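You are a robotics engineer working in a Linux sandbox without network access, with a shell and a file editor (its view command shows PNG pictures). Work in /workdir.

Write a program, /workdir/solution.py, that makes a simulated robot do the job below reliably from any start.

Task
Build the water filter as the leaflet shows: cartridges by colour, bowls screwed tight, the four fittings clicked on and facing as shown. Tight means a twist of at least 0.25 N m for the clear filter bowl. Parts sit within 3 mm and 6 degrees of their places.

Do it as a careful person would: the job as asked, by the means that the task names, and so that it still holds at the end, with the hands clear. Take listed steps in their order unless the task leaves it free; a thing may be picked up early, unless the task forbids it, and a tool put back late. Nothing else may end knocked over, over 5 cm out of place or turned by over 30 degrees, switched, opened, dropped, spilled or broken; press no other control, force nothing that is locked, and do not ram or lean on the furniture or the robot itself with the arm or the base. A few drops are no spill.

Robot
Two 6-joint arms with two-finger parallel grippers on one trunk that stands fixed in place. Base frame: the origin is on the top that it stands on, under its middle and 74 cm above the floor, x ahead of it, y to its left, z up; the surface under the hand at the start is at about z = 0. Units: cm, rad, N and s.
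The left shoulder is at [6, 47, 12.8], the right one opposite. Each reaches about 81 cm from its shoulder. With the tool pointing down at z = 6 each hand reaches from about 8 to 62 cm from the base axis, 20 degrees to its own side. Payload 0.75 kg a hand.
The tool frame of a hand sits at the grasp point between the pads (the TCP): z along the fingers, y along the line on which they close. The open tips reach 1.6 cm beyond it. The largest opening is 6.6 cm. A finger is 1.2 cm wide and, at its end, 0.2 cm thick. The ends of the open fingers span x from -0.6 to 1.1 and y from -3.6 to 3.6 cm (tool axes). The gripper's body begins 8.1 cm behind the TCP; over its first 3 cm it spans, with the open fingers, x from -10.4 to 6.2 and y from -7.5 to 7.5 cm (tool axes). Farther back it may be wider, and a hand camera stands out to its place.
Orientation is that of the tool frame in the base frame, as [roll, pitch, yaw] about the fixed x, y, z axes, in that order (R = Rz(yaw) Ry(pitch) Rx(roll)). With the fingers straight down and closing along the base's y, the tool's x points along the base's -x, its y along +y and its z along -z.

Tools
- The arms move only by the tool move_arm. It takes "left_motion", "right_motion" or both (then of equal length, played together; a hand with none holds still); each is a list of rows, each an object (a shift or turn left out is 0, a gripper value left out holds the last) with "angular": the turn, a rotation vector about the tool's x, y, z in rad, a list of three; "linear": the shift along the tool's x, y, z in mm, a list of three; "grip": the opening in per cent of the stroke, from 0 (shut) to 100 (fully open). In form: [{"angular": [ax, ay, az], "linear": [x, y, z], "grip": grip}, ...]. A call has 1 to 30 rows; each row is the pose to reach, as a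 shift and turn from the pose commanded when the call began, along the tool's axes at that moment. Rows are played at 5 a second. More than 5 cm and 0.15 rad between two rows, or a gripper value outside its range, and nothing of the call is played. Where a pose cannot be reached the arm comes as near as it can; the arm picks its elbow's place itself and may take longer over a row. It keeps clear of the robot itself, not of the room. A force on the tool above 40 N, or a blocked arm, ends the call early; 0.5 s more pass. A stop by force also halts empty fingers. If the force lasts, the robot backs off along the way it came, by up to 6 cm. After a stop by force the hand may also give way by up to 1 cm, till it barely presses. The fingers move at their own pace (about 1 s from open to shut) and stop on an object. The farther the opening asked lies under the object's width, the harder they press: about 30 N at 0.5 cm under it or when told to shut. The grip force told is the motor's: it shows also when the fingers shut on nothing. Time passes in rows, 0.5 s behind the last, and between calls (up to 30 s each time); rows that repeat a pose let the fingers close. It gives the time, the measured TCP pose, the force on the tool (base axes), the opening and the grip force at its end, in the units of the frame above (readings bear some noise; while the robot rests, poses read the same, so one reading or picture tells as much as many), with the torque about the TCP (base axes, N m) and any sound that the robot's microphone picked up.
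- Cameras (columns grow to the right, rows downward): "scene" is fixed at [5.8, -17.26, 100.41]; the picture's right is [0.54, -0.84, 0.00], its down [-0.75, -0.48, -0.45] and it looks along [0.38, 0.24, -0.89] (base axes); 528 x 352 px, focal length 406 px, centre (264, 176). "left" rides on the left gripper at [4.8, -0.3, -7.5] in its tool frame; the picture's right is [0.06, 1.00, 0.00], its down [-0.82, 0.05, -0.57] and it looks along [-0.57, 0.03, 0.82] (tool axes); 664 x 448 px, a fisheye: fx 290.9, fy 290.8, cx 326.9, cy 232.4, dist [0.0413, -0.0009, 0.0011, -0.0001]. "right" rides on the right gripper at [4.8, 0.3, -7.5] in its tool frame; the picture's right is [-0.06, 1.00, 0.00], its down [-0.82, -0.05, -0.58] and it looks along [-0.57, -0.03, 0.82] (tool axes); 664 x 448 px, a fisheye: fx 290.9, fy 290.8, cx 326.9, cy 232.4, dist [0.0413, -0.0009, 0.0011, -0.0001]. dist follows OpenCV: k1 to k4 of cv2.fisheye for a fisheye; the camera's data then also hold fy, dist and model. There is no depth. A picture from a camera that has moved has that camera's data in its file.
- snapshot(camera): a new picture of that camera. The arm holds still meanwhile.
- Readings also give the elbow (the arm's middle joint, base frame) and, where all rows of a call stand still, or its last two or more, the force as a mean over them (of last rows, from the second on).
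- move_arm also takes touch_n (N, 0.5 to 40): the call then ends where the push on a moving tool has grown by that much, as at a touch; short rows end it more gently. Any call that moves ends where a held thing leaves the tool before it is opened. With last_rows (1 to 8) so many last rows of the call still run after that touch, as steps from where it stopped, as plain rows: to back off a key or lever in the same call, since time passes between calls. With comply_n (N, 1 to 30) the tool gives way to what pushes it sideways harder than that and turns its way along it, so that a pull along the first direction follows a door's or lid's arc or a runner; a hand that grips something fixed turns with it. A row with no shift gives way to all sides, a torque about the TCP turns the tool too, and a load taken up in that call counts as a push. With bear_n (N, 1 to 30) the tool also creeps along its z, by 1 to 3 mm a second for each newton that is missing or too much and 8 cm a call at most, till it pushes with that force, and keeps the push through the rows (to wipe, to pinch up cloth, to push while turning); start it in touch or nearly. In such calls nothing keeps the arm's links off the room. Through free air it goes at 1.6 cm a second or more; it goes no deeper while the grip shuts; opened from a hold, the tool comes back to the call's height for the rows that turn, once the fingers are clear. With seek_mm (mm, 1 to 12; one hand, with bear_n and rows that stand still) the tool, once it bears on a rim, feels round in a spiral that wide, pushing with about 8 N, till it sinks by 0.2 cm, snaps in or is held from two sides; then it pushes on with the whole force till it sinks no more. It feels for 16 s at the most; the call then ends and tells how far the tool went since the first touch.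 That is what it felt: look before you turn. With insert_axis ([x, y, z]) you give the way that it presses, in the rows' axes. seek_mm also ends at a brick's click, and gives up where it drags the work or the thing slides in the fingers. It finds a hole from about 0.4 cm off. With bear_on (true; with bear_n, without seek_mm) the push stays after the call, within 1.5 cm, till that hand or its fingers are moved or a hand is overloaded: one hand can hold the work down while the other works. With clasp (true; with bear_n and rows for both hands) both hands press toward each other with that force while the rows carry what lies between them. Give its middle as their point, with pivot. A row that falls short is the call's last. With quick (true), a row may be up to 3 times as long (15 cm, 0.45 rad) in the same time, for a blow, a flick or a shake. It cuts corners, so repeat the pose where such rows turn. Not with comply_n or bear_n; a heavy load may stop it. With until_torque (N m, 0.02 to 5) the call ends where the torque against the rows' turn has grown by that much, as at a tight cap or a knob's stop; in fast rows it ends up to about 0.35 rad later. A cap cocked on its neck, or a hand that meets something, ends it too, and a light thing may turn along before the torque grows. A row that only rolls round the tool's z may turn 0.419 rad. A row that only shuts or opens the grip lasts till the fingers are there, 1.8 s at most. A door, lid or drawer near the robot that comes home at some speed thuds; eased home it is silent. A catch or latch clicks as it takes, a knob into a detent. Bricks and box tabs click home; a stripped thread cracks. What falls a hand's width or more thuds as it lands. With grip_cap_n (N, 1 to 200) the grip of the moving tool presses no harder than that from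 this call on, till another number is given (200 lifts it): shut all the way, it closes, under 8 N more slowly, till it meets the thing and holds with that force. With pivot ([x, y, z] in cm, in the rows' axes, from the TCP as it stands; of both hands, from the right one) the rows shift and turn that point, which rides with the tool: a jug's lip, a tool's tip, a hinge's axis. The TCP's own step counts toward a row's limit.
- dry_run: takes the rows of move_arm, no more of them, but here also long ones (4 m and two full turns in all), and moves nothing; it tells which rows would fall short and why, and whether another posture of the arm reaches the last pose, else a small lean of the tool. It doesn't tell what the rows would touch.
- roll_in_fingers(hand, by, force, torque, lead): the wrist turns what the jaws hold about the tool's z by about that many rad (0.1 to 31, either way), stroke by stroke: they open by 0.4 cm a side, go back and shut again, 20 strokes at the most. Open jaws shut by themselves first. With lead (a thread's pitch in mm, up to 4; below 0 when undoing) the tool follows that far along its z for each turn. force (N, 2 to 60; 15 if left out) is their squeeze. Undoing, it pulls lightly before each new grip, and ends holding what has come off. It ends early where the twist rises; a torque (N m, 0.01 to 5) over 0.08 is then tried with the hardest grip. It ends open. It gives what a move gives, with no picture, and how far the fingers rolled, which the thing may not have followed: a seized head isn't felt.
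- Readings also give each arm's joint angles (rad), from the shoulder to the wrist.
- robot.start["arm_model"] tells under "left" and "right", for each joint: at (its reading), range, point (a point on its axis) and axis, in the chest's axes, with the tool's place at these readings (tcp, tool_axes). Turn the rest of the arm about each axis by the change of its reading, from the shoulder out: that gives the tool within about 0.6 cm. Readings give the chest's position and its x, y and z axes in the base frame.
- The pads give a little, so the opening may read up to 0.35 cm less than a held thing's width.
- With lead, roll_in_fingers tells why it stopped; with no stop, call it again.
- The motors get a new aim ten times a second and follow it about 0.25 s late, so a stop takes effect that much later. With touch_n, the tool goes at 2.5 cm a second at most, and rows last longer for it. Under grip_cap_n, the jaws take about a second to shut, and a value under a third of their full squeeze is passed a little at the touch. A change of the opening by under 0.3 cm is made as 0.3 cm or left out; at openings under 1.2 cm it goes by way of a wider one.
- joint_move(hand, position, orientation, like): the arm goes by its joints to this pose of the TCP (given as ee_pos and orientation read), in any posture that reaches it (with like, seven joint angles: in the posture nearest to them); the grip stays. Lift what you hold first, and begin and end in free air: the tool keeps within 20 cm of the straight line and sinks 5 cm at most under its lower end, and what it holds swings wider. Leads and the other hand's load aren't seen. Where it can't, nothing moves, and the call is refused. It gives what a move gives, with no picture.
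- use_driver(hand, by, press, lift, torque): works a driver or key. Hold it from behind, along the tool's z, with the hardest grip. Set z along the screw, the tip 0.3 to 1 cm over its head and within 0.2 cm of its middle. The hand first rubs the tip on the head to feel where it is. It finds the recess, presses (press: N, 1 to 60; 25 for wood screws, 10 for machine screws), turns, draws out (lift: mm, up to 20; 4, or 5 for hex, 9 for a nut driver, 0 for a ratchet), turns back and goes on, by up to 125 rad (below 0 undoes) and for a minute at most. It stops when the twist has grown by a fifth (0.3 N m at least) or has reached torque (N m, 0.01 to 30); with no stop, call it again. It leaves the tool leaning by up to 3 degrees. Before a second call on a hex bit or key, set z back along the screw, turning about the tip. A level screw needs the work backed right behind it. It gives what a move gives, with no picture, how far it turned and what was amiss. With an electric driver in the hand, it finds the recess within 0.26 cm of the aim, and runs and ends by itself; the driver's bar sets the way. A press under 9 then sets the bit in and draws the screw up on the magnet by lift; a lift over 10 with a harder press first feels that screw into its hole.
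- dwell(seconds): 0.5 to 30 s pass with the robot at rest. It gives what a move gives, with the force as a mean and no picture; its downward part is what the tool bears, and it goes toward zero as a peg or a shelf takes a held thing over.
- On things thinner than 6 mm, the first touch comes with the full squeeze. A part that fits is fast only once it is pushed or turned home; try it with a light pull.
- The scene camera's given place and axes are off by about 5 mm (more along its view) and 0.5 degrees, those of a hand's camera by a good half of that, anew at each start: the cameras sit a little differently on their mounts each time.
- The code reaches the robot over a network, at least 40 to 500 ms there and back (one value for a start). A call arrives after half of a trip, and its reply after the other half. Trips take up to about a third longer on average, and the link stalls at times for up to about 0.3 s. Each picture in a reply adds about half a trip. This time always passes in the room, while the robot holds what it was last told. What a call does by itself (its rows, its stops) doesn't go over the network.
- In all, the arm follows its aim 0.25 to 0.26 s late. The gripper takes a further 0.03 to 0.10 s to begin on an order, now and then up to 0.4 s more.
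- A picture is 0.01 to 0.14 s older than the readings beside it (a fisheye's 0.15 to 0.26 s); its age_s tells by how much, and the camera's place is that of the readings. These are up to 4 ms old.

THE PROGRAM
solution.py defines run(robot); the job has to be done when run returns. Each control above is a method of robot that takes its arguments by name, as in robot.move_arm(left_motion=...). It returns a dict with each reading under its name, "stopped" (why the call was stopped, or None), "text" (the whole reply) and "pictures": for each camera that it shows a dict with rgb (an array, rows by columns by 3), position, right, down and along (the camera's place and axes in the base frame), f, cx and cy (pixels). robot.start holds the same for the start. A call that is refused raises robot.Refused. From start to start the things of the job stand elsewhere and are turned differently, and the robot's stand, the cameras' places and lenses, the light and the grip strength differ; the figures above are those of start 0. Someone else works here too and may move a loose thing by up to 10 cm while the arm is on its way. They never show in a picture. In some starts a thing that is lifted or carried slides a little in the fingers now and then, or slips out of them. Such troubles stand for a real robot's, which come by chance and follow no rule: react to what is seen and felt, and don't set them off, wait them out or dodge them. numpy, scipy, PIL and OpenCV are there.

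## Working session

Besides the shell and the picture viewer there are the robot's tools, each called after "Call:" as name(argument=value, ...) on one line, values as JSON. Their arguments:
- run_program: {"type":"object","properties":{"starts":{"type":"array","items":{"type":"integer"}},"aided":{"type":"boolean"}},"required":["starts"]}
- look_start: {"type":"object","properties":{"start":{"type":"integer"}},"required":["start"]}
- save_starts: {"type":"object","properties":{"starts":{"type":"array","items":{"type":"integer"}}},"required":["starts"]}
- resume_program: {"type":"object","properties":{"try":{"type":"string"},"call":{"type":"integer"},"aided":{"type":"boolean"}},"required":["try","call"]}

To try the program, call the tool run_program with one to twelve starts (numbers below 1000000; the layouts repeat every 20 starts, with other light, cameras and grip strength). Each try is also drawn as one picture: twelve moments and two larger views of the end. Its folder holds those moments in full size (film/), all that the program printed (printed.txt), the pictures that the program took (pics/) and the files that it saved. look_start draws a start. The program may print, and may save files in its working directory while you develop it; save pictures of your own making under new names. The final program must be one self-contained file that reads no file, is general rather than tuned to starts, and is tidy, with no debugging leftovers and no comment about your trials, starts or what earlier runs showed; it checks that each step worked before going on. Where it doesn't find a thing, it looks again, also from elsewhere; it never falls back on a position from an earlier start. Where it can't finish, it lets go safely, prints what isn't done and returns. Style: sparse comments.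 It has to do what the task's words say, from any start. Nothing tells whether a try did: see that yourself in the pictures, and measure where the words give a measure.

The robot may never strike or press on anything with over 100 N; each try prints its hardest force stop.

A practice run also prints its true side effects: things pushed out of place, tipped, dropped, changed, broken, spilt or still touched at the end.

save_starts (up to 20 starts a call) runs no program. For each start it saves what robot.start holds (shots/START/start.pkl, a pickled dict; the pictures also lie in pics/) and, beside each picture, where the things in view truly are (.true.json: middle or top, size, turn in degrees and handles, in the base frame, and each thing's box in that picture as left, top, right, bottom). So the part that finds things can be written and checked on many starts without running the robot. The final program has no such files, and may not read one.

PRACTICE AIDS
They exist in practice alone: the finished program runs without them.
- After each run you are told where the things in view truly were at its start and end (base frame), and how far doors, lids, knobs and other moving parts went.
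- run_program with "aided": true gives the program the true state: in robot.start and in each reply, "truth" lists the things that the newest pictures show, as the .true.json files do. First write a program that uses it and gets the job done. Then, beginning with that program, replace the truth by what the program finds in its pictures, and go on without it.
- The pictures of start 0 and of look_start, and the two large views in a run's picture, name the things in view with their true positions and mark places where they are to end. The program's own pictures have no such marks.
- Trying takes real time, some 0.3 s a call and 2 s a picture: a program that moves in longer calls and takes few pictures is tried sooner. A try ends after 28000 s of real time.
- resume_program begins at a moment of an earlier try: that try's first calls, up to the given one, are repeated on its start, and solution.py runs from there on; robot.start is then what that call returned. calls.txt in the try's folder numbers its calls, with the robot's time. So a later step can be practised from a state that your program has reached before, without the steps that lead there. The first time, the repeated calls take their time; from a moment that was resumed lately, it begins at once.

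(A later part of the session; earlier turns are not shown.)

Call:
run_program(starts=[1,2,3,4,5,6,7,8,9,10,11,12], aided=true)

```text
start 1: the program ran to its end; ended at 1511 s after 821 calls; force stops 0; side effects: none; picture: runs/027_start1/film.png
truly, at the start (base frame, cm): water filter base middle [34.7, -2.5, 3.3], turned -93.0 degrees; red seal ring middle [23.5, 31.6, 2.0], turned -93.0 degrees; yellow filter cartridge middle [39.6, 23.3, 4.9], turned -93.0 degrees; blue end plug middle [32.0, 31.2, 2.3], turned -93.0 degrees; red seal ring middle [23.1, 24.2, 2.0], turned -93.0 degrees; black filter cartridge middle [40.0, 30.8, 4.9], turned -93.0 degrees; blue end plug middle [31.6, 23.7, 2.3], turned -93.0 degrees; red seal ring middle [22.7, 16.7, 2.0], turned -93.0 degrees; green filter cartridge middle [39.2, 15.8, 4.9], turned -93.0 degrees; blue end plug middle [31.2, 16.2, 2.3], turned -93.0 degrees; clear filter bowl middle [36.7, -22.6, 5.8], turned -93.0 degrees; clear filter bowl middle [36.2, -32.6, 5.8], turned -93.0 degrees; clear filter bowl middle [27.0, -35.6, 5.8], turned -93.0 degrees; grey inlet elbow middle [22.2, 7.0, 2.6], turned -93.0 degrees; filter gauge middle [21.7, -2.8, 3.7], turned -93.0 degrees; red filter lever middle [21.4, -11.3, 2.5], turned -93.0 degrees
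truly, at the end (base frame, cm): water filter base middle [34.8, -2.4, 3.3], turned -93.0 degrees; red seal ring middle [37.6, 6.1, 3.8], turned -98.0 degrees; yellow filter cartridge middle [37.6, 6.1, 7.5], turned -93.0 degrees; blue end plug middle [37.6, 6.1, 11.6], turned -108.0 degrees; black filter cartridge middle [37.1, -2.5, 7.5], turned -132.0 degrees; blue end plug middle [37.1, -2.5, 11.6], turned -140.0 degrees; red seal ring middle [36.8, -11.2, 3.8], turned -163.0 degrees; green filter cartridge middle [36.7, -11.1, 7.5], turned -143.0 degrees; blue end plug middle [36.7, -11.1, 11.6], turned -148.0 degrees; clear filter bowl middle [37.6, 6.0, 8.8], turned 67.0 degrees; clear filter bowl middle [37.2, -2.6, 8.8], turned 129.0 degrees; clear filter bowl middle [36.7, -11.2, 8.8], turned 92.0 degrees; grey inlet elbow middle [31.0, 10.2, 5.2], turned -94.0 degrees; filter gauge middle [30.6, 2.1, 6.3], turned -93.0 degrees; red filter lever middle [29.0, -6.5, 5.1], turned -93.0 degrees; filter spout middle [26.8, -13.8, 9.1], turned -90.0 degrees
Trying again: the spout is not where it was.
Trying again: the spout did not go home.
Trying again: the spout did not go home.
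Trying again: the spout did not go home.
SKIP 816 spout its pin the spout could not be fitted
Not done: the spout on its pin.
calls 821 pics 234 real 3719

start 2: the program ran to its end; ended at 1511 s after 807 calls; force stops 0; side effects: none; picture: runs/027_start2/film.png
truly, at the start (base frame, cm): water filter base middle [39.8, -0.6, 3.3], turned -88.0 degrees; red seal ring middle [25.8, 32.6, 2.0], turned -88.0 degrees; yellow filter cartridge middle [42.5, 25.5, 4.9], turned -88.0 degrees; blue end plug middle [34.3, 32.8, 2.3], turned -88.0 degrees; red seal ring middle [26.0, 25.1, 2.0], turned -88.0 degrees; black filter cartridge middle [42.3, 33.0, 4.9], turned -88.0 degrees; blue end plug middle [34.5, 25.3, 2.3], turned -88.0 degrees; red seal ring middle [26.3, 17.6, 2.0], turned -88.0 degrees; green filter cartridge middle [42.7, 18.0, 4.9], turned -88.0 degrees; blue end plug middle [34.7, 17.8, 2.3], turned -88.0 degrees; clear filter bowl middle [43.3, -20.5, 5.8], turned -88.0 degrees; clear filter bowl middle [43.6, -30.5, 5.8], turned -88.0 degrees; clear filter bowl middle [34.7, -34.2, 5.8], turned -88.0 degrees; grey inlet elbow middle [26.5, 7.9, 2.6], turned -88.0 degrees; filter gauge middle [26.8, -1.9, 3.7], turned -88.0 degrees; red filter lever middle [27.1, -10.4, 2.5], turned -88.0 degrees
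truly, at the end (base frame, cm): water filter base middle [39.7, -0.6, 3.3], turned -89.0 degrees; red seal ring middle [41.9, 8.1, 3.8], turned -88.0 degrees; yellow filter cartridge middle [41.8, 8.0, 7.5], turned -99.0 degrees; blue end plug middle [41.9, 8.0, 11.6], turned -99.0 degrees; black filter cartridge middle [42.0, -0.5, 7.5], turned -124.0 degrees; blue end plug middle [42.0, -0.6, 11.6], turned -129.0 degrees; red seal ring middle [42.2, -9.2, 3.8], turned -146.0 degrees; green filter cartridge middle [42.3, -9.2, 7.5], turned -133.0 degrees; blue end plug middle [42.3, -9.1, 11.6], turned -139.0 degrees; clear filter bowl middle [41.9, 8.0, 8.8], turned 102.0 degrees; clear filter bowl middle [42.1, -0.6, 8.8], turned 106.0 degrees; clear filter bowl middle [42.2, -9.2, 8.8], turned 101.0 degrees; grey inlet elbow middle [35.0, 11.7, 5.2], turned -88.0 degrees; filter gauge middle [35.2, 3.6, 6.3], turned -89.0 degrees; red filter lever middle [34.2, -5.0, 5.1], turned -89.0 degrees; filter spout middle [33.1, -12.6, 9.2], turned -84.0 degrees
Trying again: the spout did not go home.
calls 807 pics 219 real 3690

start 3: the program ran to its end; ended at 1519 s after 772 calls; force stops 0; side effects: none; picture: runs/027_start3/film.png
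truly, at the start (base frame, cm): water filter base middle [34.3, -3.6, 3.3], turned -90.0 degrees; red seal ring middle [21.4, 30.0, 2.0], turned -90.0 degrees; yellow filter cartridge middle [37.8, 22.4, 4.9], turned -90.0 degrees; blue end plug middle [29.9, 29.9, 2.3], turned -90.0 degrees; red seal ring middle [21.3, 22.5, 2.0], turned -90.0 degrees; black filter cartridge middle [37.9, 29.9, 4.9], turned -90.0 degrees; blue end plug middle [29.8, 22.4, 2.3], turned -90.0 degrees; red seal ring middle [21.3, 15.0, 2.0], turned -90.0 degrees; green filter cartridge middle [37.8, 14.9, 4.9], turned -90.0 degrees; blue end plug middle [29.8, 14.9, 2.3], turned -90.0 degrees; clear filter bowl middle [37.3, -23.6, 5.8], turned -90.0 degrees; clear filter bowl middle [37.3, -33.6, 5.8], turned -90.0 degrees; clear filter bowl middle [28.3, -37.1, 5.8], turned -90.0 degrees; grey inlet elbow middle [21.3, 5.3, 2.6], turned -90.0 degrees; filter gauge middle [21.3, -4.5, 3.7], turned -90.0 degrees; red filter lever middle [21.4, -13.0, 2.5], turned -90.0 degrees
truly, at the end (base frame, cm): water filter base middle [34.4, -3.6, 3.3], turned -90.0 degrees; red seal ring middle [36.7, 5.0, 3.8], turned -90.0 degrees; yellow filter cartridge middle [36.8, 5.0, 7.5], turned -95.0 degrees; blue end plug middle [36.8, 5.0, 11.6], turned -100.0 degrees; black filter cartridge middle [36.7, -3.6, 7.5], turned -126.0 degrees; blue end plug middle [36.7, -3.5, 11.6], turned -130.0 degrees; red seal ring middle [36.8, -12.2, 3.8], turned -151.0 degrees; green filter cartridge middle [36.7, -12.2, 7.5], turned -141.0 degrees; blue end plug middle [36.7, -12.2, 11.6], turned -140.0 degrees; clear filter bowl middle [36.8, 5.0, 8.8], turned 126.0 degrees; clear filter bowl middle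 [36.8, -3.6, 8.8], turned 124.0 degrees; clear filter bowl middle [36.7, -12.2, 8.8], turned 94.0 degrees; grey inlet elbow middle [30.0, 8.8, 5.2], turned -91.0 degrees; filter gauge middle [30.0, 0.7, 6.3], turned -90.0 degrees; red filter lever middle [28.7, -7.9, 5.1], turned -90.0 degrees; filter spout middle [27.5, -15.1, 9.2], turned -90.0 degrees
Trying again: the seal ring would not line up.
calls 772 pics 199 real 3605

start 4: the program ran to its end; ended at 2032 s after 1093 calls; force stops 0; side effects: none; picture: runs/027_start4/film.png
truly, at the start (base frame, cm): water filter base middle [39.9, 0.3, 3.3], turned -92.0 degrees; red seal ring middle [28.1, 34.2, 2.0], turned -92.0 degrees; yellow filter cartridge middle [44.3, 26.1, 4.9], turned -92.0 degrees; blue end plug middle [36.6, 33.9, 2.3], turned -92.0 degrees; red seal ring middle [27.8, 26.7, 2.0], turned -92.0 degrees; black filter cartridge middle [44.6, 33.6, 4.9], turned -92.0 degrees; blue end plug middle [36.3, 26.4, 2.3], turned -92.0 degrees; red seal ring middle [27.5, 19.2, 2.0], turned -92.0 degrees; green filter cartridge middle [44.0, 18.6, 4.9], turned -92.0 degrees; blue end plug middle [36.0, 18.9, 2.3], turned -92.0 degrees; clear filter bowl middle [42.2, -19.8, 5.8], turned -92.0 degrees; clear filter bowl middle [41.9, -29.8, 5.8], turned -92.0 degrees; clear filter bowl middle [32.7, -33.0, 5.8], turned -92.0 degrees; grey inlet elbow middle [27.2, 9.5, 2.6], turned -92.0 degrees; filter gauge middle [26.9, -0.3, 3.7], turned -92.0 degrees; red filter lever middle [26.7, -8.8, 2.5], turned -92.0 degrees
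truly, at the end (base frame, cm): water filter base middle [39.6, -0.5, 3.3], turned -95.0 degrees; yellow filter cartridge middle [42.8, 7.8, 7.5], turned -106.0 degrees; blue end plug middle [42.8, 7.9, 11.7], turned -105.0 degrees; red seal ring middle [41.2, -9.3, 4.2], turned -170.0 degrees; black filter cartridge middle [41.9, -0.8, 7.6], turned -121.0 degrees; blue end plug middle [41.9, -1.0, 11.7], turned -129.0 degrees; red seal ring middle [41.2, -9.3, 3.8], turned -147.0 degrees; green filter cartridge middle [41.3, -9.2, 7.6], turned -147.0 degrees; blue end plug middle [41.5, -8.9, 11.7], turned -148.0 degrees; clear filter bowl middle [42.8, 7.8, 8.8], turned 122.0 degrees; clear filter bowl middle [42.0, -0.8, 8.8], turned 99.0 degrees; clear filter bowl middle [28.0, -31.5, 5.8], turned -77.0 degrees; grey inlet elbow middle [36.4, 12.2, 5.2], turned -95.0 degrees; filter gauge middle [35.6, 4.2, 6.3], turned -93.0 degrees; red filter lever middle [33.6, -4.4, 5.1], turned -89.0 degrees; filter spout middle [31.7, -11.5, 9.2], turned -94.0 degrees
Trying again: the seal ring hangs on its socket.
Trying again: the fingers missed the seal ring.
Trying again: the seal ring hangs on its socket.
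Trying again: the seal ring is not where it was.
SKIP 175 seal ring socket 3 the seal ring could not be fitted
Trying again: the seal ring hangs on its socket.
Trying again: the fingers missed the seal ring.
SKIP 239 seal ring socket 2 no seal ring was found
SKIP 241 seal ring socket 1 no seal ring was found
Trying again: the bowl is not seen in the hand.
Trying again: the bowl would not line up.
Trying again: the bowl would not line up.
Trying again: the bowl would not line up.
SKIP 853 bowl socket 3 the bowl could not be fitted
Trying again: the gauge would not go on.
Not done: the seal ring on socket 3.
Not done: the seal ring on socket 2.
Not done: the seal ring on socket 1.
Not done: the bowl on socket 3.
calls 1093 pics 275 real 4388

start 5: the program ran to its end; ended at 1337 s after 716 calls; force stops 0; side effects: none; picture: runs/027_start5/film.png
truly, at the start (base frame, cm): water filter base middle [35.9, -3.4, 3.3], turned -89.0 degrees; red seal ring middle [22.0, 29.7, 2.0], turned -89.0 degrees; yellow filter cartridge middle [38.7, 22.6, 4.9], turned -89.0 degrees; blue end plug middle [30.5, 29.9, 2.3], turned -89.0 degrees; red seal ring middle [22.2, 22.2, 2.0], turned -89.0 degrees; black filter cartridge middle [38.5, 30.1, 4.9], turned -89.0 degrees; blue end plug middle [30.7, 22.4, 2.3], turned -89.0 degrees; red seal ring middle [22.4, 14.7, 2.0], turned -89.0 degrees; green filter cartridge middle [38.9, 15.1, 4.9], turned -89.0 degrees; blue end plug middle [30.9, 14.9, 2.3], turned -89.0 degrees; clear filter bowl middle [39.4, -23.4, 5.8], turned -89.0 degrees; clear filter bowl middle [39.6, -33.4, 5.8], turned -89.0 degrees; clear filter bowl middle [30.7, -37.1, 5.8], turned -89.0 degrees; grey inlet elbow middle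 [22.7, 5.0, 2.6], turned -89.0 degrees; filter gauge middle [22.9, -4.8, 3.7], turned -89.0 degrees; red filter lever middle [23.2, -13.3, 2.5], turned -89.0 degrees
truly, at the end (base frame, cm): water filter base middle [35.8, -3.5, 3.3], turned -88.0 degrees; red seal ring middle [38.0, 5.2, 3.8], turned -88.0 degrees; yellow filter cartridge middle [37.9, 5.2, 7.5], turned -93.0 degrees; blue end plug middle [37.9, 5.2, 11.6], turned -98.0 degrees; black filter cartridge middle [38.2, -3.4, 7.5], turned -124.0 degrees; blue end plug middle [38.2, -3.5, 11.6], turned -128.0 degrees; red seal ring middle [38.5, -12.0, 3.8], turned -147.0 degrees; green filter cartridge middle [38.4, -12.0, 7.5], turned -138.0 degrees; blue end plug middle [38.4, -12.0, 11.6], turned -143.0 degrees; clear filter bowl middle [37.9, 5.2, 8.8], turned 126.0 degrees; clear filter bowl middle [38.2, -3.4, 8.8], turned 126.0 degrees; clear filter bowl middle [38.4, -12.0, 8.8], turned 101.0 degrees; grey inlet elbow middle [31.0, 8.7, 5.2], turned -89.0 degrees; filter gauge middle [31.3, 0.7, 6.3], turned -89.0 degrees; red filter lever middle [30.3, -8.0, 5.1], turned -88.0 degrees; filter spout middle [29.3, -15.3, 9.2], turned -88.0 degrees
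calls 716 pics 197 real 3368

start 6: the program ran to its end; ended at 1527 s after 764 calls; force stops 0; side effects: none; picture: runs/027_start6/film.png
truly, at the start (base frame, cm): water filter base middle [39.8, -0.4, 3.3], turned -91.0 degrees; red seal ring middle [27.7, 33.5, 2.0], turned -91.0 degrees; yellow filter cartridge middle [44.0, 25.6, 4.9], turned -91.0 degrees; blue end plug middle [36.2, 33.3, 2.3], turned -91.0 degrees; red seal ring middle [27.5, 26.0, 2.0], turned -91.0 degrees; black filter cartridge middle [44.2, 33.1, 4.9], turned -91.0 degrees; blue end plug middle [36.0, 25.8, 2.3], turned -91.0 degrees; red seal ring middle [27.3, 18.5, 2.0], turned -91.0 degrees; green filter cartridge middle [43.8, 18.1, 4.9], turned -91.0 degrees; blue end plug middle [35.8, 18.3, 2.3], turned -91.0 degrees; clear filter bowl middle [42.3, -20.4, 5.8], turned -91.0 degrees; clear filter bowl middle [42.1, -30.4, 5.8], turned -91.0 degrees; clear filter bowl middle [33.0, -33.7, 5.8], turned -91.0 degrees; grey inlet elbow middle [27.1, 8.8, 2.6], turned -91.0 degrees; filter gauge middle [26.8, -1.0, 3.7], turned -91.0 degrees; red filter lever middle [26.7, -9.5, 2.5], turned -91.0 degrees
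truly, at the end (base frame, cm): water filter base middle [39.7, -0.5, 3.3], turned -92.0 degrees; red seal ring middle [42.4, 8.1, 3.8], turned -91.0 degrees; yellow filter cartridge middle [42.4, 8.0, 7.5], turned -102.0 degrees; blue end plug middle [42.4, 8.0, 11.6], turned -102.0 degrees; black filter cartridge middle [42.1, -0.5, 7.5], turned -117.0 degrees; blue end plug middle [42.1, -0.6, 11.6], turned -127.0 degrees; red seal ring middle [41.8, -9.2, 3.8], turned -149.0 degrees; green filter cartridge middle [41.8, -9.1, 7.5], turned -142.0 degrees; blue end plug middle [41.8, -9.1, 11.6], turned -132.0 degrees; clear filter bowl middle [42.4, 8.0, 8.8], turned 99.0 degrees; clear filter bowl middle [42.1, -0.6, 8.8], turned 104.0 degrees; clear filter bowl middle [41.8, -9.2, 8.8], turned 104.0 degrees; grey inlet elbow middle [35.7, 12.1, 5.2], turned -92.0 degrees; filter gauge middle [35.5, 4.0, 6.3], turned -92.0 degrees; red filter lever middle [34.0, -4.6, 5.1], turned -92.0 degrees; filter spout middle [32.5, -11.9, 9.2], turned -91.0 degrees
Trying again: the spout is not where it was.
calls 764 pics 205 real 3383

start 7: the program ran to its end; ended at 2284 s after 1310 calls; force stops 4, the hardest at 52 N; side effects: none; picture: runs/027_start7/film.png
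truly, at the start (base frame, cm): water filter base middle [34.7, -3.4, 3.3], turned -88.0 degrees; red seal ring middle [20.8, 29.7, 2.0], turned -88.0 degrees; yellow filter cartridge middle [37.5, 22.7, 4.9], turned -88.0 degrees; blue end plug middle [29.3, 29.9, 2.3], turned -88.0 degrees; red seal ring middle [21.0, 22.2, 2.0], turned -88.0 degrees; black filter cartridge middle [37.3, 30.2, 4.9], turned -88.0 degrees; blue end plug middle [29.5, 22.4, 2.3], turned -88.0 degrees; red seal ring middle [21.2, 14.7, 2.0], turned -88.0 degrees; green filter cartridge middle [37.7, 15.2, 4.9], turned -88.0 degrees; blue end plug middle [29.7, 14.9, 2.3], turned -88.0 degrees; clear filter bowl middle [38.3, -23.3, 5.8], turned -88.0 degrees; clear filter bowl middle [38.6, -33.3, 5.8], turned -88.0 degrees; clear filter bowl middle [29.7, -37.1, 5.8], turned -88.0 degrees; grey inlet elbow middle [21.5, 5.0, 2.6], turned -88.0 degrees; filter gauge middle [21.8, -4.8, 3.7], turned -88.0 degrees; red filter lever middle [22.1, -13.3, 2.5], turned -88.0 degrees
truly, at the end (base frame, cm): water filter base middle [34.7, -6.4, 3.3], turned -90.0 degrees; yellow filter cartridge middle [37.2, 2.2, 7.5], turned -91.0 degrees; blue end plug middle [37.2, 2.2, 11.6], turned -106.0 degrees; black filter cartridge middle [37.1, -6.6, 7.6], turned -125.0 degrees; blue end plug middle [37.1, -6.7, 11.7], turned -132.0 degrees; red seal ring middle [37.2, -15.1, 3.8], turned -147.0 degrees; green filter cartridge middle [37.1, -15.0, 7.5], turned -140.0 degrees; blue end plug middle [37.1, -15.1, 11.6], turned -140.0 degrees; clear filter bowl middle [37.2, 2.1, 8.8], turned 56.0 degrees; clear filter bowl middle [37.1, -6.5, 8.8], turned 111.0 degrees; clear filter bowl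 middle [37.1, -15.1, 9.2], turned -156.0 degrees; grey inlet elbow middle [31.8, 9.9, 1.9], turned -40.0 degrees; filter gauge middle [30.1, 0.8, 6.3], turned -88.0 degrees; red filter lever middle [29.3, -7.9, 5.1], turned -88.0 degrees; filter spout middle [23.4, -25.0, 6.4], turned -97.0 degrees; pale parts board middle [30.2, -3.6, 1.1], turned -88.0 degrees
Trying again: the seal ring hangs on its socket.
Trying again: the fingers missed the seal ring.
Trying again: the seal ring hangs on its socket.
Trying again: the seal ring is not where it was.
SKIP 189 seal ring socket 3 the seal ring could not be fitted
Trying again: the seal ring would not line up.
SKIP 296 seal ring socket 1 no seal ring was found
Trying again: the bowl did not screw tight.
Trying again: the bowl left the fingers.
SKIP 797 bowl socket 3 no bowl was found
Trying again: the gauge did not go home.
Trying again: the gauge did not go home.
Trying again: the gauge did not go home.
Trying again: the gauge did not go home.
SKIP 987 gauge its pin the gauge could not be fitted
Trying again: the inlet elbow is not seen on its seat.
SKIP 1027 inlet elbow its pin no inlet elbow was found
Trying again: the lever did not go home.
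Trying again: the lever did not go home.
Trying again: the lever did not go home.
Trying again: the lever did not go home.
SKIP 1207 lever its pin the lever could not be fitted
Trying again: the spout is not seen in the hand.
Trying again: the spout is not seen in the hand.
Trying again: the spout is not where it was.
Trying again: the spout is not where it was.
SKIP 1307 spout its pin the spout could not be fitted
Not done: the seal ring on socket 3.
Not done: the seal ring on socket 1.
Not done: the bowl on socket 3.
Not done: the gauge on its pin.
Not done: the inlet elbow on its pin.
Not done: the lever on its pin.
Not done: the spout on its pin.
calls 1310 pics 334 real 5110

start 8: the program ran to its end; ended at 1640 s after 1019 calls; force stops 2, the hardest at 52 N; side effects: none; picture: runs/027_start8/film.png
truly, at the start (base frame, cm): water filter base middle [35.0, -4.5, 3.3], turned -88.0 degrees; red seal ring middle [21.1, 28.6, 2.0], turned -88.0 degrees; yellow filter cartridge middle [37.8, 21.6, 4.9], turned -88.0 degrees; blue end plug middle [29.6, 28.9, 2.3], turned -88.0 degrees; red seal ring middle [21.3, 21.1, 2.0], turned -88.0 degrees; black filter cartridge middle [37.6, 29.1, 4.9], turned -88.0 degrees; blue end plug middle [29.8, 21.4, 2.3], turned -88.0 degrees; red seal ring middle [21.5, 13.6, 2.0], turned -88.0 degrees; green filter cartridge middle [38.0, 14.1, 4.9], turned -88.0 degrees; blue end plug middle [30.0, 13.9, 2.3], turned -88.0 degrees; clear filter bowl middle [38.6, -24.4, 5.8], turned -88.0 degrees; clear filter bowl middle [38.8, -34.4, 5.8], turned -88.0 degrees; clear filter bowl middle [29.9, -38.2, 5.8], turned -88.0 degrees; grey inlet elbow middle [21.8, 3.9, 2.6], turned -88.0 degrees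; filter gauge middle [22.1, -5.9, 3.7], turned -88.0 degrees; red filter lever middle [22.4, -14.4, 2.5], turned -88.0 degrees
truly, at the end (base frame, cm): water filter base middle [34.1, -5.7, 3.3], turned -93.0 degrees; red seal ring middle [21.1, 28.6, 2.0], turned -88.0 degrees; yellow filter cartridge middle [36.9, 2.8, 7.6], turned -100.0 degrees; blue end plug middle [29.6, 28.9, 2.3], turned -88.0 degrees; red seal ring middle [21.3, 21.1, 2.0], turned -88.0 degrees; black filter cartridge middle [36.5, -5.8, 7.5], turned -135.0 degrees; blue end plug middle [29.8, 21.4, 2.3], turned -88.0 degrees; red seal ring middle [36.9, 2.8, 3.8], turned -96.0 degrees; green filter cartridge middle [31.9, -16.9, 5.4], turned 20.0 degrees; blue end plug middle [26.1, 15.8, 2.2], turned -127.0 degrees; clear filter bowl middle [36.9, 2.8, 8.8], turned 130.0 degrees; clear filter bowl middle [46.3, -6.9, 2.8], turned 7.0 degrees; clear filter bowl middle [36.1, -14.4, 9.2], turned 176.0 degrees; grey inlet elbow middle [30.3, 6.9, 5.2], turned -91.0 degrees; filter gauge middle [29.9, -1.2, 6.3], turned -93.0 degrees; red filter lever middle [28.3, -9.8, 5.1], turned -90.0 degrees
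Trying again: the seal ring left the fingers.
Trying again: the seal ring left the fingers.
Trying again: the seal ring is not where it was.
Trying again: the seal ring is not where it was.
SKIP 89 seal ring socket 3 the seal ring could not be fitted
Trying again: the seal ring is not where it was.
Trying again: the seal ring is not where it was.
Trying again: the seal ring is not where it was.
Trying again: the seal ring is not where it was.
SKIP 111 seal ring socket 2 the seal ring could not be fitted
Trying again: the end plug is not seen in the hand.
Trying again: the end plug is not where it was.
Trying again: the end plug is not where it was.
Trying again: the end plug is not where it was.
SKIP 299 end plug cartridge 3 the end plug could not be fitted
Trying again: the end plug is not where it was.
Trying again: the end plug is not where it was.
Trying again: the end plug is not where it was.
Trying again: the end plug is not where it was.
SKIP 333 end plug cartridge 2 the end plug could not be fitted
Trying again: the end plug is not where it was.
Trying again: the end plug is not where it was.
Trying again: the end plug is not where it was.
Trying again: the end plug is not where it was.
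SKIP 373 end plug cartridge 1 the end plug could not be fitted
Trying again: the bowl would not line up.
Trying again: the bowl is not where it was.
Trying again: the bowl is not seen in the hand.
Trying again: the bowl is not seen in the hand.
SKIP 645 bowl socket 2 the bowl could not be fitted
Trying again: the bowl left the fingers.
Trying again: the bowl is not seen in the hand.
SKIP 742 bowl socket 3 the bowl left the fingers
Trying again: the inlet elbow would not go on.
Trying again: the spout would not line up.
Trying again: the spout is not where it was.
SKIP 1016 spout its pin no spout was found
Not done: the seal ring on socket 3.
Not done: the seal ring on socket 2.
Not done: the end plug on cartridge 3.
Not done: the end plug on cartridge 2.
Not done: the end plug on cartridge 1.
Not done: the bowl on socket 2.
Not done: the bowl on socket 3.
Not done: the spout on its pin.
calls 1019 pics 269 real 3223

start 9: the program ran to its end; ended at 1277 s after 769 calls; force stops 0; side effects: none; picture: runs/027_start9/film.png
truly, at the start (base frame, cm): water filter base middle [31.4, 0.5, 3.3], turned -89.0 degrees; red seal ring middle [18.1, 33.8, 2.0], turned -89.0 degrees; yellow filter cartridge middle [34.6, 26.5, 4.9], turned -89.0 degrees; blue end plug middle [26.6, 33.9, 2.3], turned -89.0 degrees; red seal ring middle [18.1, 26.3, 2.0], turned -89.0 degrees; black filter cartridge middle [34.6, 34.0, 4.9], turned -89.0 degrees; blue end plug middle [26.6, 26.4, 2.3], turned -89.0 degrees; red seal ring middle [18.2, 18.8, 2.0], turned -89.0 degrees; green filter cartridge middle [34.7, 19.0, 4.9], turned -89.0 degrees; blue end plug middle [26.7, 18.9, 2.3], turned -89.0 degrees; clear filter bowl middle [34.6, -19.5, 5.8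], turned -89.0 degrees; clear filter bowl middle [34.8, -29.5, 5.8], turned -89.0 degrees; clear filter bowl middle [25.8, -33.1, 5.8], turned -89.0 degrees; grey inlet elbow middle [18.3, 9.1, 2.6], turned -89.0 degrees; filter gauge middle [18.4, -0.7, 3.7], turned -89.0 degrees; red filter lever middle [18.6, -9.2, 2.5], turned -89.0 degrees
truly, at the end (base frame, cm): water filter base middle [31.4, 0.4, 3.3], turned -89.0 degrees; red seal ring middle [18.1, 33.8, 2.0], turned -89.0 degrees; yellow filter cartridge middle [33.7, 9.1, 7.5], turned -89.0 degrees; blue end plug middle [33.8, 9.0, 11.6], turned -89.0 degrees; black filter cartridge middle [33.8, 0.5, 7.5], turned -114.0 degrees; blue end plug middle [33.8, 0.4, 11.6], turned -109.0 degrees; red seal ring middle [33.9, -8.2, 3.8], turned -145.0 degrees; green filter cartridge middle [33.9, -8.1, 7.5], turned -135.0 degrees; blue end plug middle [33.9, -8.1, 11.6], turned -139.0 degrees; clear filter bowl middle [33.7, 9.0, 8.8], turned 132.0 degrees; clear filter bowl middle [33.8, 0.4, 8.8], turned 129.0 degrees; clear filter bowl middle [33.9, -8.2, 8.8], turned 95.0 degrees; grey inlet elbow middle [26.9, 12.8, 5.2], turned -90.0 degrees; filter gauge middle [27.0, 4.7, 6.3], turned -89.0 degrees; red filter lever middle [25.9, -4.0, 5.1], turned -89.0 degrees; filter spout middle [24.7, -11.2, 9.2], turned -91.0 degrees
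Trying again: a move was refused (it found no way there; nothing moved).
Trying again: a move was refused (it found no way there; nothing moved).
Trying again: a move was refused (it found no way there; nothing moved).
Trying again: a move was refused (it found no way there; nothing moved).
SKIP 131 seal ring socket 1 the seal ring could not be fitted
Trying again: the bowl left the fingers.
Not done: the seal ring on socket 1.
calls 765 pics 207 real 3057

start 10: the program ran to its end; ended at 1767 s after 949 calls; force stops 0; side effects: none; picture: runs/027_start10/film.png
truly, at the start (base frame, cm): water filter base middle [39.5, 1.4, 3.3], turned -91.0 degrees; red seal ring middle [27.2, 35.2, 2.0], turned -91.0 degrees; yellow filter cartridge middle [43.6, 27.3, 4.9], turned -91.0 degrees; blue end plug middle [35.7, 35.0, 2.3], turned -91.0 degrees; red seal ring middle [27.1, 27.7, 2.0], turned -91.0 degrees; black filter cartridge middle [43.7, 34.8, 4.9], turned -91.0 degrees; blue end plug middle [35.6, 27.5, 2.3], turned -91.0 degrees; red seal ring middle [26.9, 20.2, 2.0], turned -91.0 degrees; green filter cartridge middle [43.4, 19.8, 4.9], turned -91.0 degrees; blue end plug middle [35.4, 20.0, 2.3], turned -91.0 degrees; clear filter bowl middle [42.1, -18.6, 5.8], turned -91.0 degrees; clear filter bowl middle [41.9, -28.6, 5.8], turned -91.0 degrees; clear filter bowl middle [32.8, -31.9, 5.8], turned -91.0 degrees; grey inlet elbow middle [26.7, 10.5, 2.6], turned -91.0 degrees; filter gauge middle [26.5, 0.7, 3.7], turned -91.0 degrees; red filter lever middle [26.4, -7.8, 2.5], turned -91.0 degrees
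truly, at the end (base frame, cm): water filter base middle [39.3, 2.0, 3.3], turned -89.0 degrees; yellow filter cartridge middle [41.6, 10.7, 7.5], turned -89.0 degrees; blue end plug middle [41.6, 10.7, 11.6], turned -101.0 degrees; black filter cartridge middle [41.7, 2.1, 7.5], turned -100.0 degrees; blue end plug middle [41.7, 2.1, 11.6], turned -124.0 degrees; red seal ring middle [41.8, -6.5, 3.8], turned -137.0 degrees; green filter cartridge middle [41.9, -6.5, 7.5], turned -139.0 degrees; blue end plug middle [41.9, -6.5, 11.6], turned -129.0 degrees; clear filter bowl middle [41.5, 10.7, 8.8], turned 128.0 degrees; clear filter bowl middle [41.7, 2.1, 9.2], turned -141.0 degrees; clear filter bowl middle [41.9, -6.5, 8.8], turned 78.0 degrees; grey inlet elbow middle [34.7, 14.4, 5.2], turned -90.0 degrees; filter gauge middle [34.8, 6.3, 6.3], turned -89.0 degrees; red filter lever middle [33.8, -2.3, 5.1], turned -91.0 degrees; filter spout middle [32.7, -9.9, 9.2], turned -84.0 degrees; pale parts board middle [35.0, 1.5, 1.1], turned -91.0 degrees
Trying again: the seal ring hangs on its socket.
Trying again: the fingers missed the seal ring.
Trying again: the seal ring hangs on its socket.
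Trying again: the seal ring is not where it was.
SKIP 182 seal ring socket 2 the seal ring could not be fitted
SKIP 184 seal ring socket 1 no seal ring was found
Trying again: the black cartridge left the fingers.
Trying again: the bowl did not screw tight.
Trying again: the bowl left the fingers.
Trying again: the bowl is not seen in the hand.
SKIP 642 bowl socket 2 the bowl could not be fitted
Trying again: the bowl left the fingers.
Trying again: the spout did not go home.
Not done: the seal ring on socket 2.
Not done: the seal ring on socket 1.
Not done: the bowl on socket 2.
calls 949 pics 268 real 4087

start 11: the program ran to its end; ended at 2221 s after 1108 calls; force stops 7, the hardest at 50 N; side effects: none; picture: runs/027_start11/film.png
truly, at the start (base frame, cm): water filter base middle [39.4, -2.5, 3.3], turned -88.0 degrees; red seal ring middle [25.5, 30.6, 2.0], turned -88.0 degrees; yellow filter cartridge middle [42.2, 23.6, 4.9], turned -88.0 degrees; blue end plug middle [34.0, 30.9, 2.3], turned -88.0 degrees; red seal ring middle [25.7, 23.1, 2.0], turned -88.0 degrees; black filter cartridge middle [42.0, 31.1, 4.9], turned -88.0 degrees; blue end plug middle [34.2, 23.4, 2.3], turned -88.0 degrees; red seal ring middle [25.9, 15.6, 2.0], turned -88.0 degrees; green filter cartridge middle [42.4, 16.1, 4.9], turned -88.0 degrees; blue end plug middle [34.4, 15.9, 2.3], turned -88.0 degrees; clear filter bowl middle [43.0, -22.4, 5.8], turned -88.0 degrees; clear filter bowl middle [43.2, -32.4, 5.8], turned -88.0 degrees; clear filter bowl middle [34.3, -36.2, 5.8], turned -88.0 degrees; grey inlet elbow middle [26.2, 5.9, 2.6], turned -88.0 degrees; filter gauge middle [26.4, -3.9, 3.7], turned -88.0 degrees; red filter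 lever middle [26.8, -12.4, 2.5], turned -88.0 degrees
truly, at the end (base frame, cm): water filter base middle [37.4, -2.0, 3.3], turned -75.0 degrees; yellow filter cartridge middle [37.5, 6.9, 7.5], turned -86.0 degrees; blue end plug middle [37.6, 6.9, 11.6], turned -96.0 degrees; red seal ring middle [39.7, -1.4, 3.8], turned -84.0 degrees; black filter cartridge middle [39.8, -1.4, 7.6], turned -115.0 degrees; blue end plug middle [39.9, -1.3, 11.7], turned -110.0 degrees; red seal ring middle [41.9, -9.7, 3.8], turned -128.0 degrees; green filter cartridge middle [41.6, -9.6, 7.8], turned -135.0 degrees; blue end plug middle [41.2, -9.5, 11.8], turned -135.0 degrees; clear filter bowl middle [37.5, 6.9, 8.8], turned 91.0 degrees; clear filter bowl middle [39.7, -1.4, 9.2], turned -120.0 degrees; clear filter bowl middle [36.0, -33.2, 5.8], turned -100.0 degrees; grey inlet elbow middle [31.2, 9.3, 5.2], turned 93.0 degrees; filter gauge middle [29.8, -2.4, 3.7], turned -84.0 degrees; red filter lever middle [29.3, -27.1, 1.8], turned 167.0 degrees; filter spout middle [33.6, -14.3, 9.2], turned -92.0 degrees
Trying again: the seal ring left the fingers.
Trying again: the seal ring hangs on its socket.
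Trying again: the fingers missed the seal ring.
Trying again: the seal ring would not line up.
SKIP 184 seal ring socket 3 the seal ring could not be fitted
Trying again: the seal ring hangs on its socket.
Trying again: the fingers missed the seal ring.
Trying again: the seal ring is not seen on its seat.
SKIP 302 seal ring socket 2 no seal ring was found
SKIP 304 seal ring socket 1 no seal ring was found
Trying again: the bowl left the fingers.
Trying again: the bowl did not screw tight.
Trying again: the right arm was stopped on its way: stopped in row 6 (right hand): the force on the tool passed its limit at 40 N (the readings are from after the stop); the commanded pose is now the measured one.
SKIP 699 bowl socket 2 the bowl left the fingers
Trying again: the bowl is not where it was.
Trying again: the bowl is not where it was.
Trying again: the bowl would not line up.
Trying again: the bowl would not line up.
SKIP 821 bowl socket 3 the bowl could not be fitted
Trying again: the gauge would not line up.
Trying again: the left arm was stopped on its way: stopped in row 12 (left hand): the force on the tool passed its limit at 50 N (the readings are from after the stop); the commanded pose is now the measured one.
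Trying again: the left arm was stopped on its way: stopped in row 12 (left hand): the force on the tool passed its limit at 49 N (the readings are from after the stop); the commanded pose is now the measured one.
Trying again: the left arm was stopped on its way: stopped in row 12 (left hand): the force on the tool passed its limit at 43 N (the readings are from after the stop); the commanded pose is now the measured one.
SKIP 960 gauge its pin the gauge could not be fitted
Trying again: the inlet elbow left the fingers.
SKIP 992 inlet elbow its pin no inlet elbow was found
Trying again: the lever left the fingers.
SKIP 1022 lever its pin no lever was found
Not done: the seal ring on socket 3.
Not done: the seal ring on socket 2.
Not done: the seal ring on socket 1.
Not done: the bowl on socket 2.
Not done: the bowl on socket 3.
Not done: the gauge on its pin.
Not done: the inlet elbow on its pin.
Not done: the lever on its pin.
calls 1108 pics 266 real 4539

start 12: the program ran to its end; ended at 1639 s after 909 calls; force stops 2, the hardest at 42 N; side effects: none; picture: runs/027_start12/film.png
truly, at the start (base frame, cm): water filter base middle [35.9, -3.9, 3.3], turned -88.0 degrees; red seal ring middle [22.0, 29.3, 2.0], turned -88.0 degrees; yellow filter cartridge middle [38.7, 22.2, 4.9], turned -88.0 degrees; blue end plug middle [30.5, 29.5, 2.3], turned -88.0 degrees; red seal ring middle [22.2, 21.8, 2.0], turned -88.0 degrees; black filter cartridge middle [38.5, 29.7, 4.9], turned -88.0 degrees; blue end plug middle [30.7, 22.0, 2.3], turned -88.0 degrees; red seal ring middle [22.4, 14.3, 2.0], turned -88.0 degrees; green filter cartridge middle [38.9, 14.7, 4.9], turned -88.0 degrees; blue end plug middle [30.9, 14.5, 2.3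], turned -88.0 degrees; clear filter bowl middle [39.4, -23.8, 5.8], turned -88.0 degrees; clear filter bowl middle [39.7, -33.8, 5.8], turned -88.0 degrees; clear filter bowl middle [30.7, -37.5, 5.8], turned -88.0 degrees; grey inlet elbow middle [22.6, 4.6, 2.6], turned -88.0 degrees; filter gauge middle [22.9, -5.2, 3.7], turned -88.0 degrees; red filter lever middle [23.2, -13.7, 2.5], turned -88.0 degrees
truly, at the end (base frame, cm): water filter base middle [36.5, -4.6, 3.3], turned -88.0 degrees; yellow filter cartridge middle [38.6, 4.2, 7.5], turned -107.0 degrees; blue end plug middle [38.6, 4.1, 11.6], turned -103.0 degrees; black filter cartridge middle [39.0, -4.4, 7.5], turned -127.0 degrees; blue end plug middle [39.0, -4.5, 11.6], turned -133.0 degrees; red seal ring middle [39.3, -13.0, 3.8], turned -124.0 degrees; green filter cartridge middle [39.4, -13.0, 7.5], turned -143.0 degrees; blue end plug middle [39.4, -13.0, 11.6], turned -144.0 degrees; clear filter bowl middle [38.6, 4.1, 8.8], turned 77.0 degrees; clear filter bowl middle [38.9, -4.5, 9.2], turned -136.0 degrees; clear filter bowl middle [39.3, -13.1, 8.8], turned 80.0 degrees; grey inlet elbow middle [31.6, 7.6, 5.2], turned -88.0 degrees; filter gauge middle [32.0, -0.5, 6.3], turned -88.0 degrees; red filter lever middle [31.1, -9.1, 5.1], turned -87.0 degrees; filter spout middle [30.2, -16.5, 9.2], turned -87.0 degrees; waffle iron cord middle [63.0, -42.0, 16.9]
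Trying again: the seal ring hangs on its socket.
Trying again: the fingers missed the seal ring.
Trying again: the seal ring hangs on its socket.
Trying again: the fingers missed the seal ring.
SKIP 201 seal ring socket 2 the seal ring could not be fitted
SKIP 203 seal ring socket 1 no seal ring was found
Trying again: the bowl left the fingers.
Trying again: the bowl did not screw tight.
Trying again: the bowl left the fingers.
Trying again: the bowl is not seen in the hand.
SKIP 637 bowl socket 2 the bowl could not be fitted
Trying again: the spout is not where it was.
Not done: the seal ring on socket 2.
Not done: the seal ring on socket 1.
Not done: the bowl on socket 2.
calls 909 pics 242 real 3715
```

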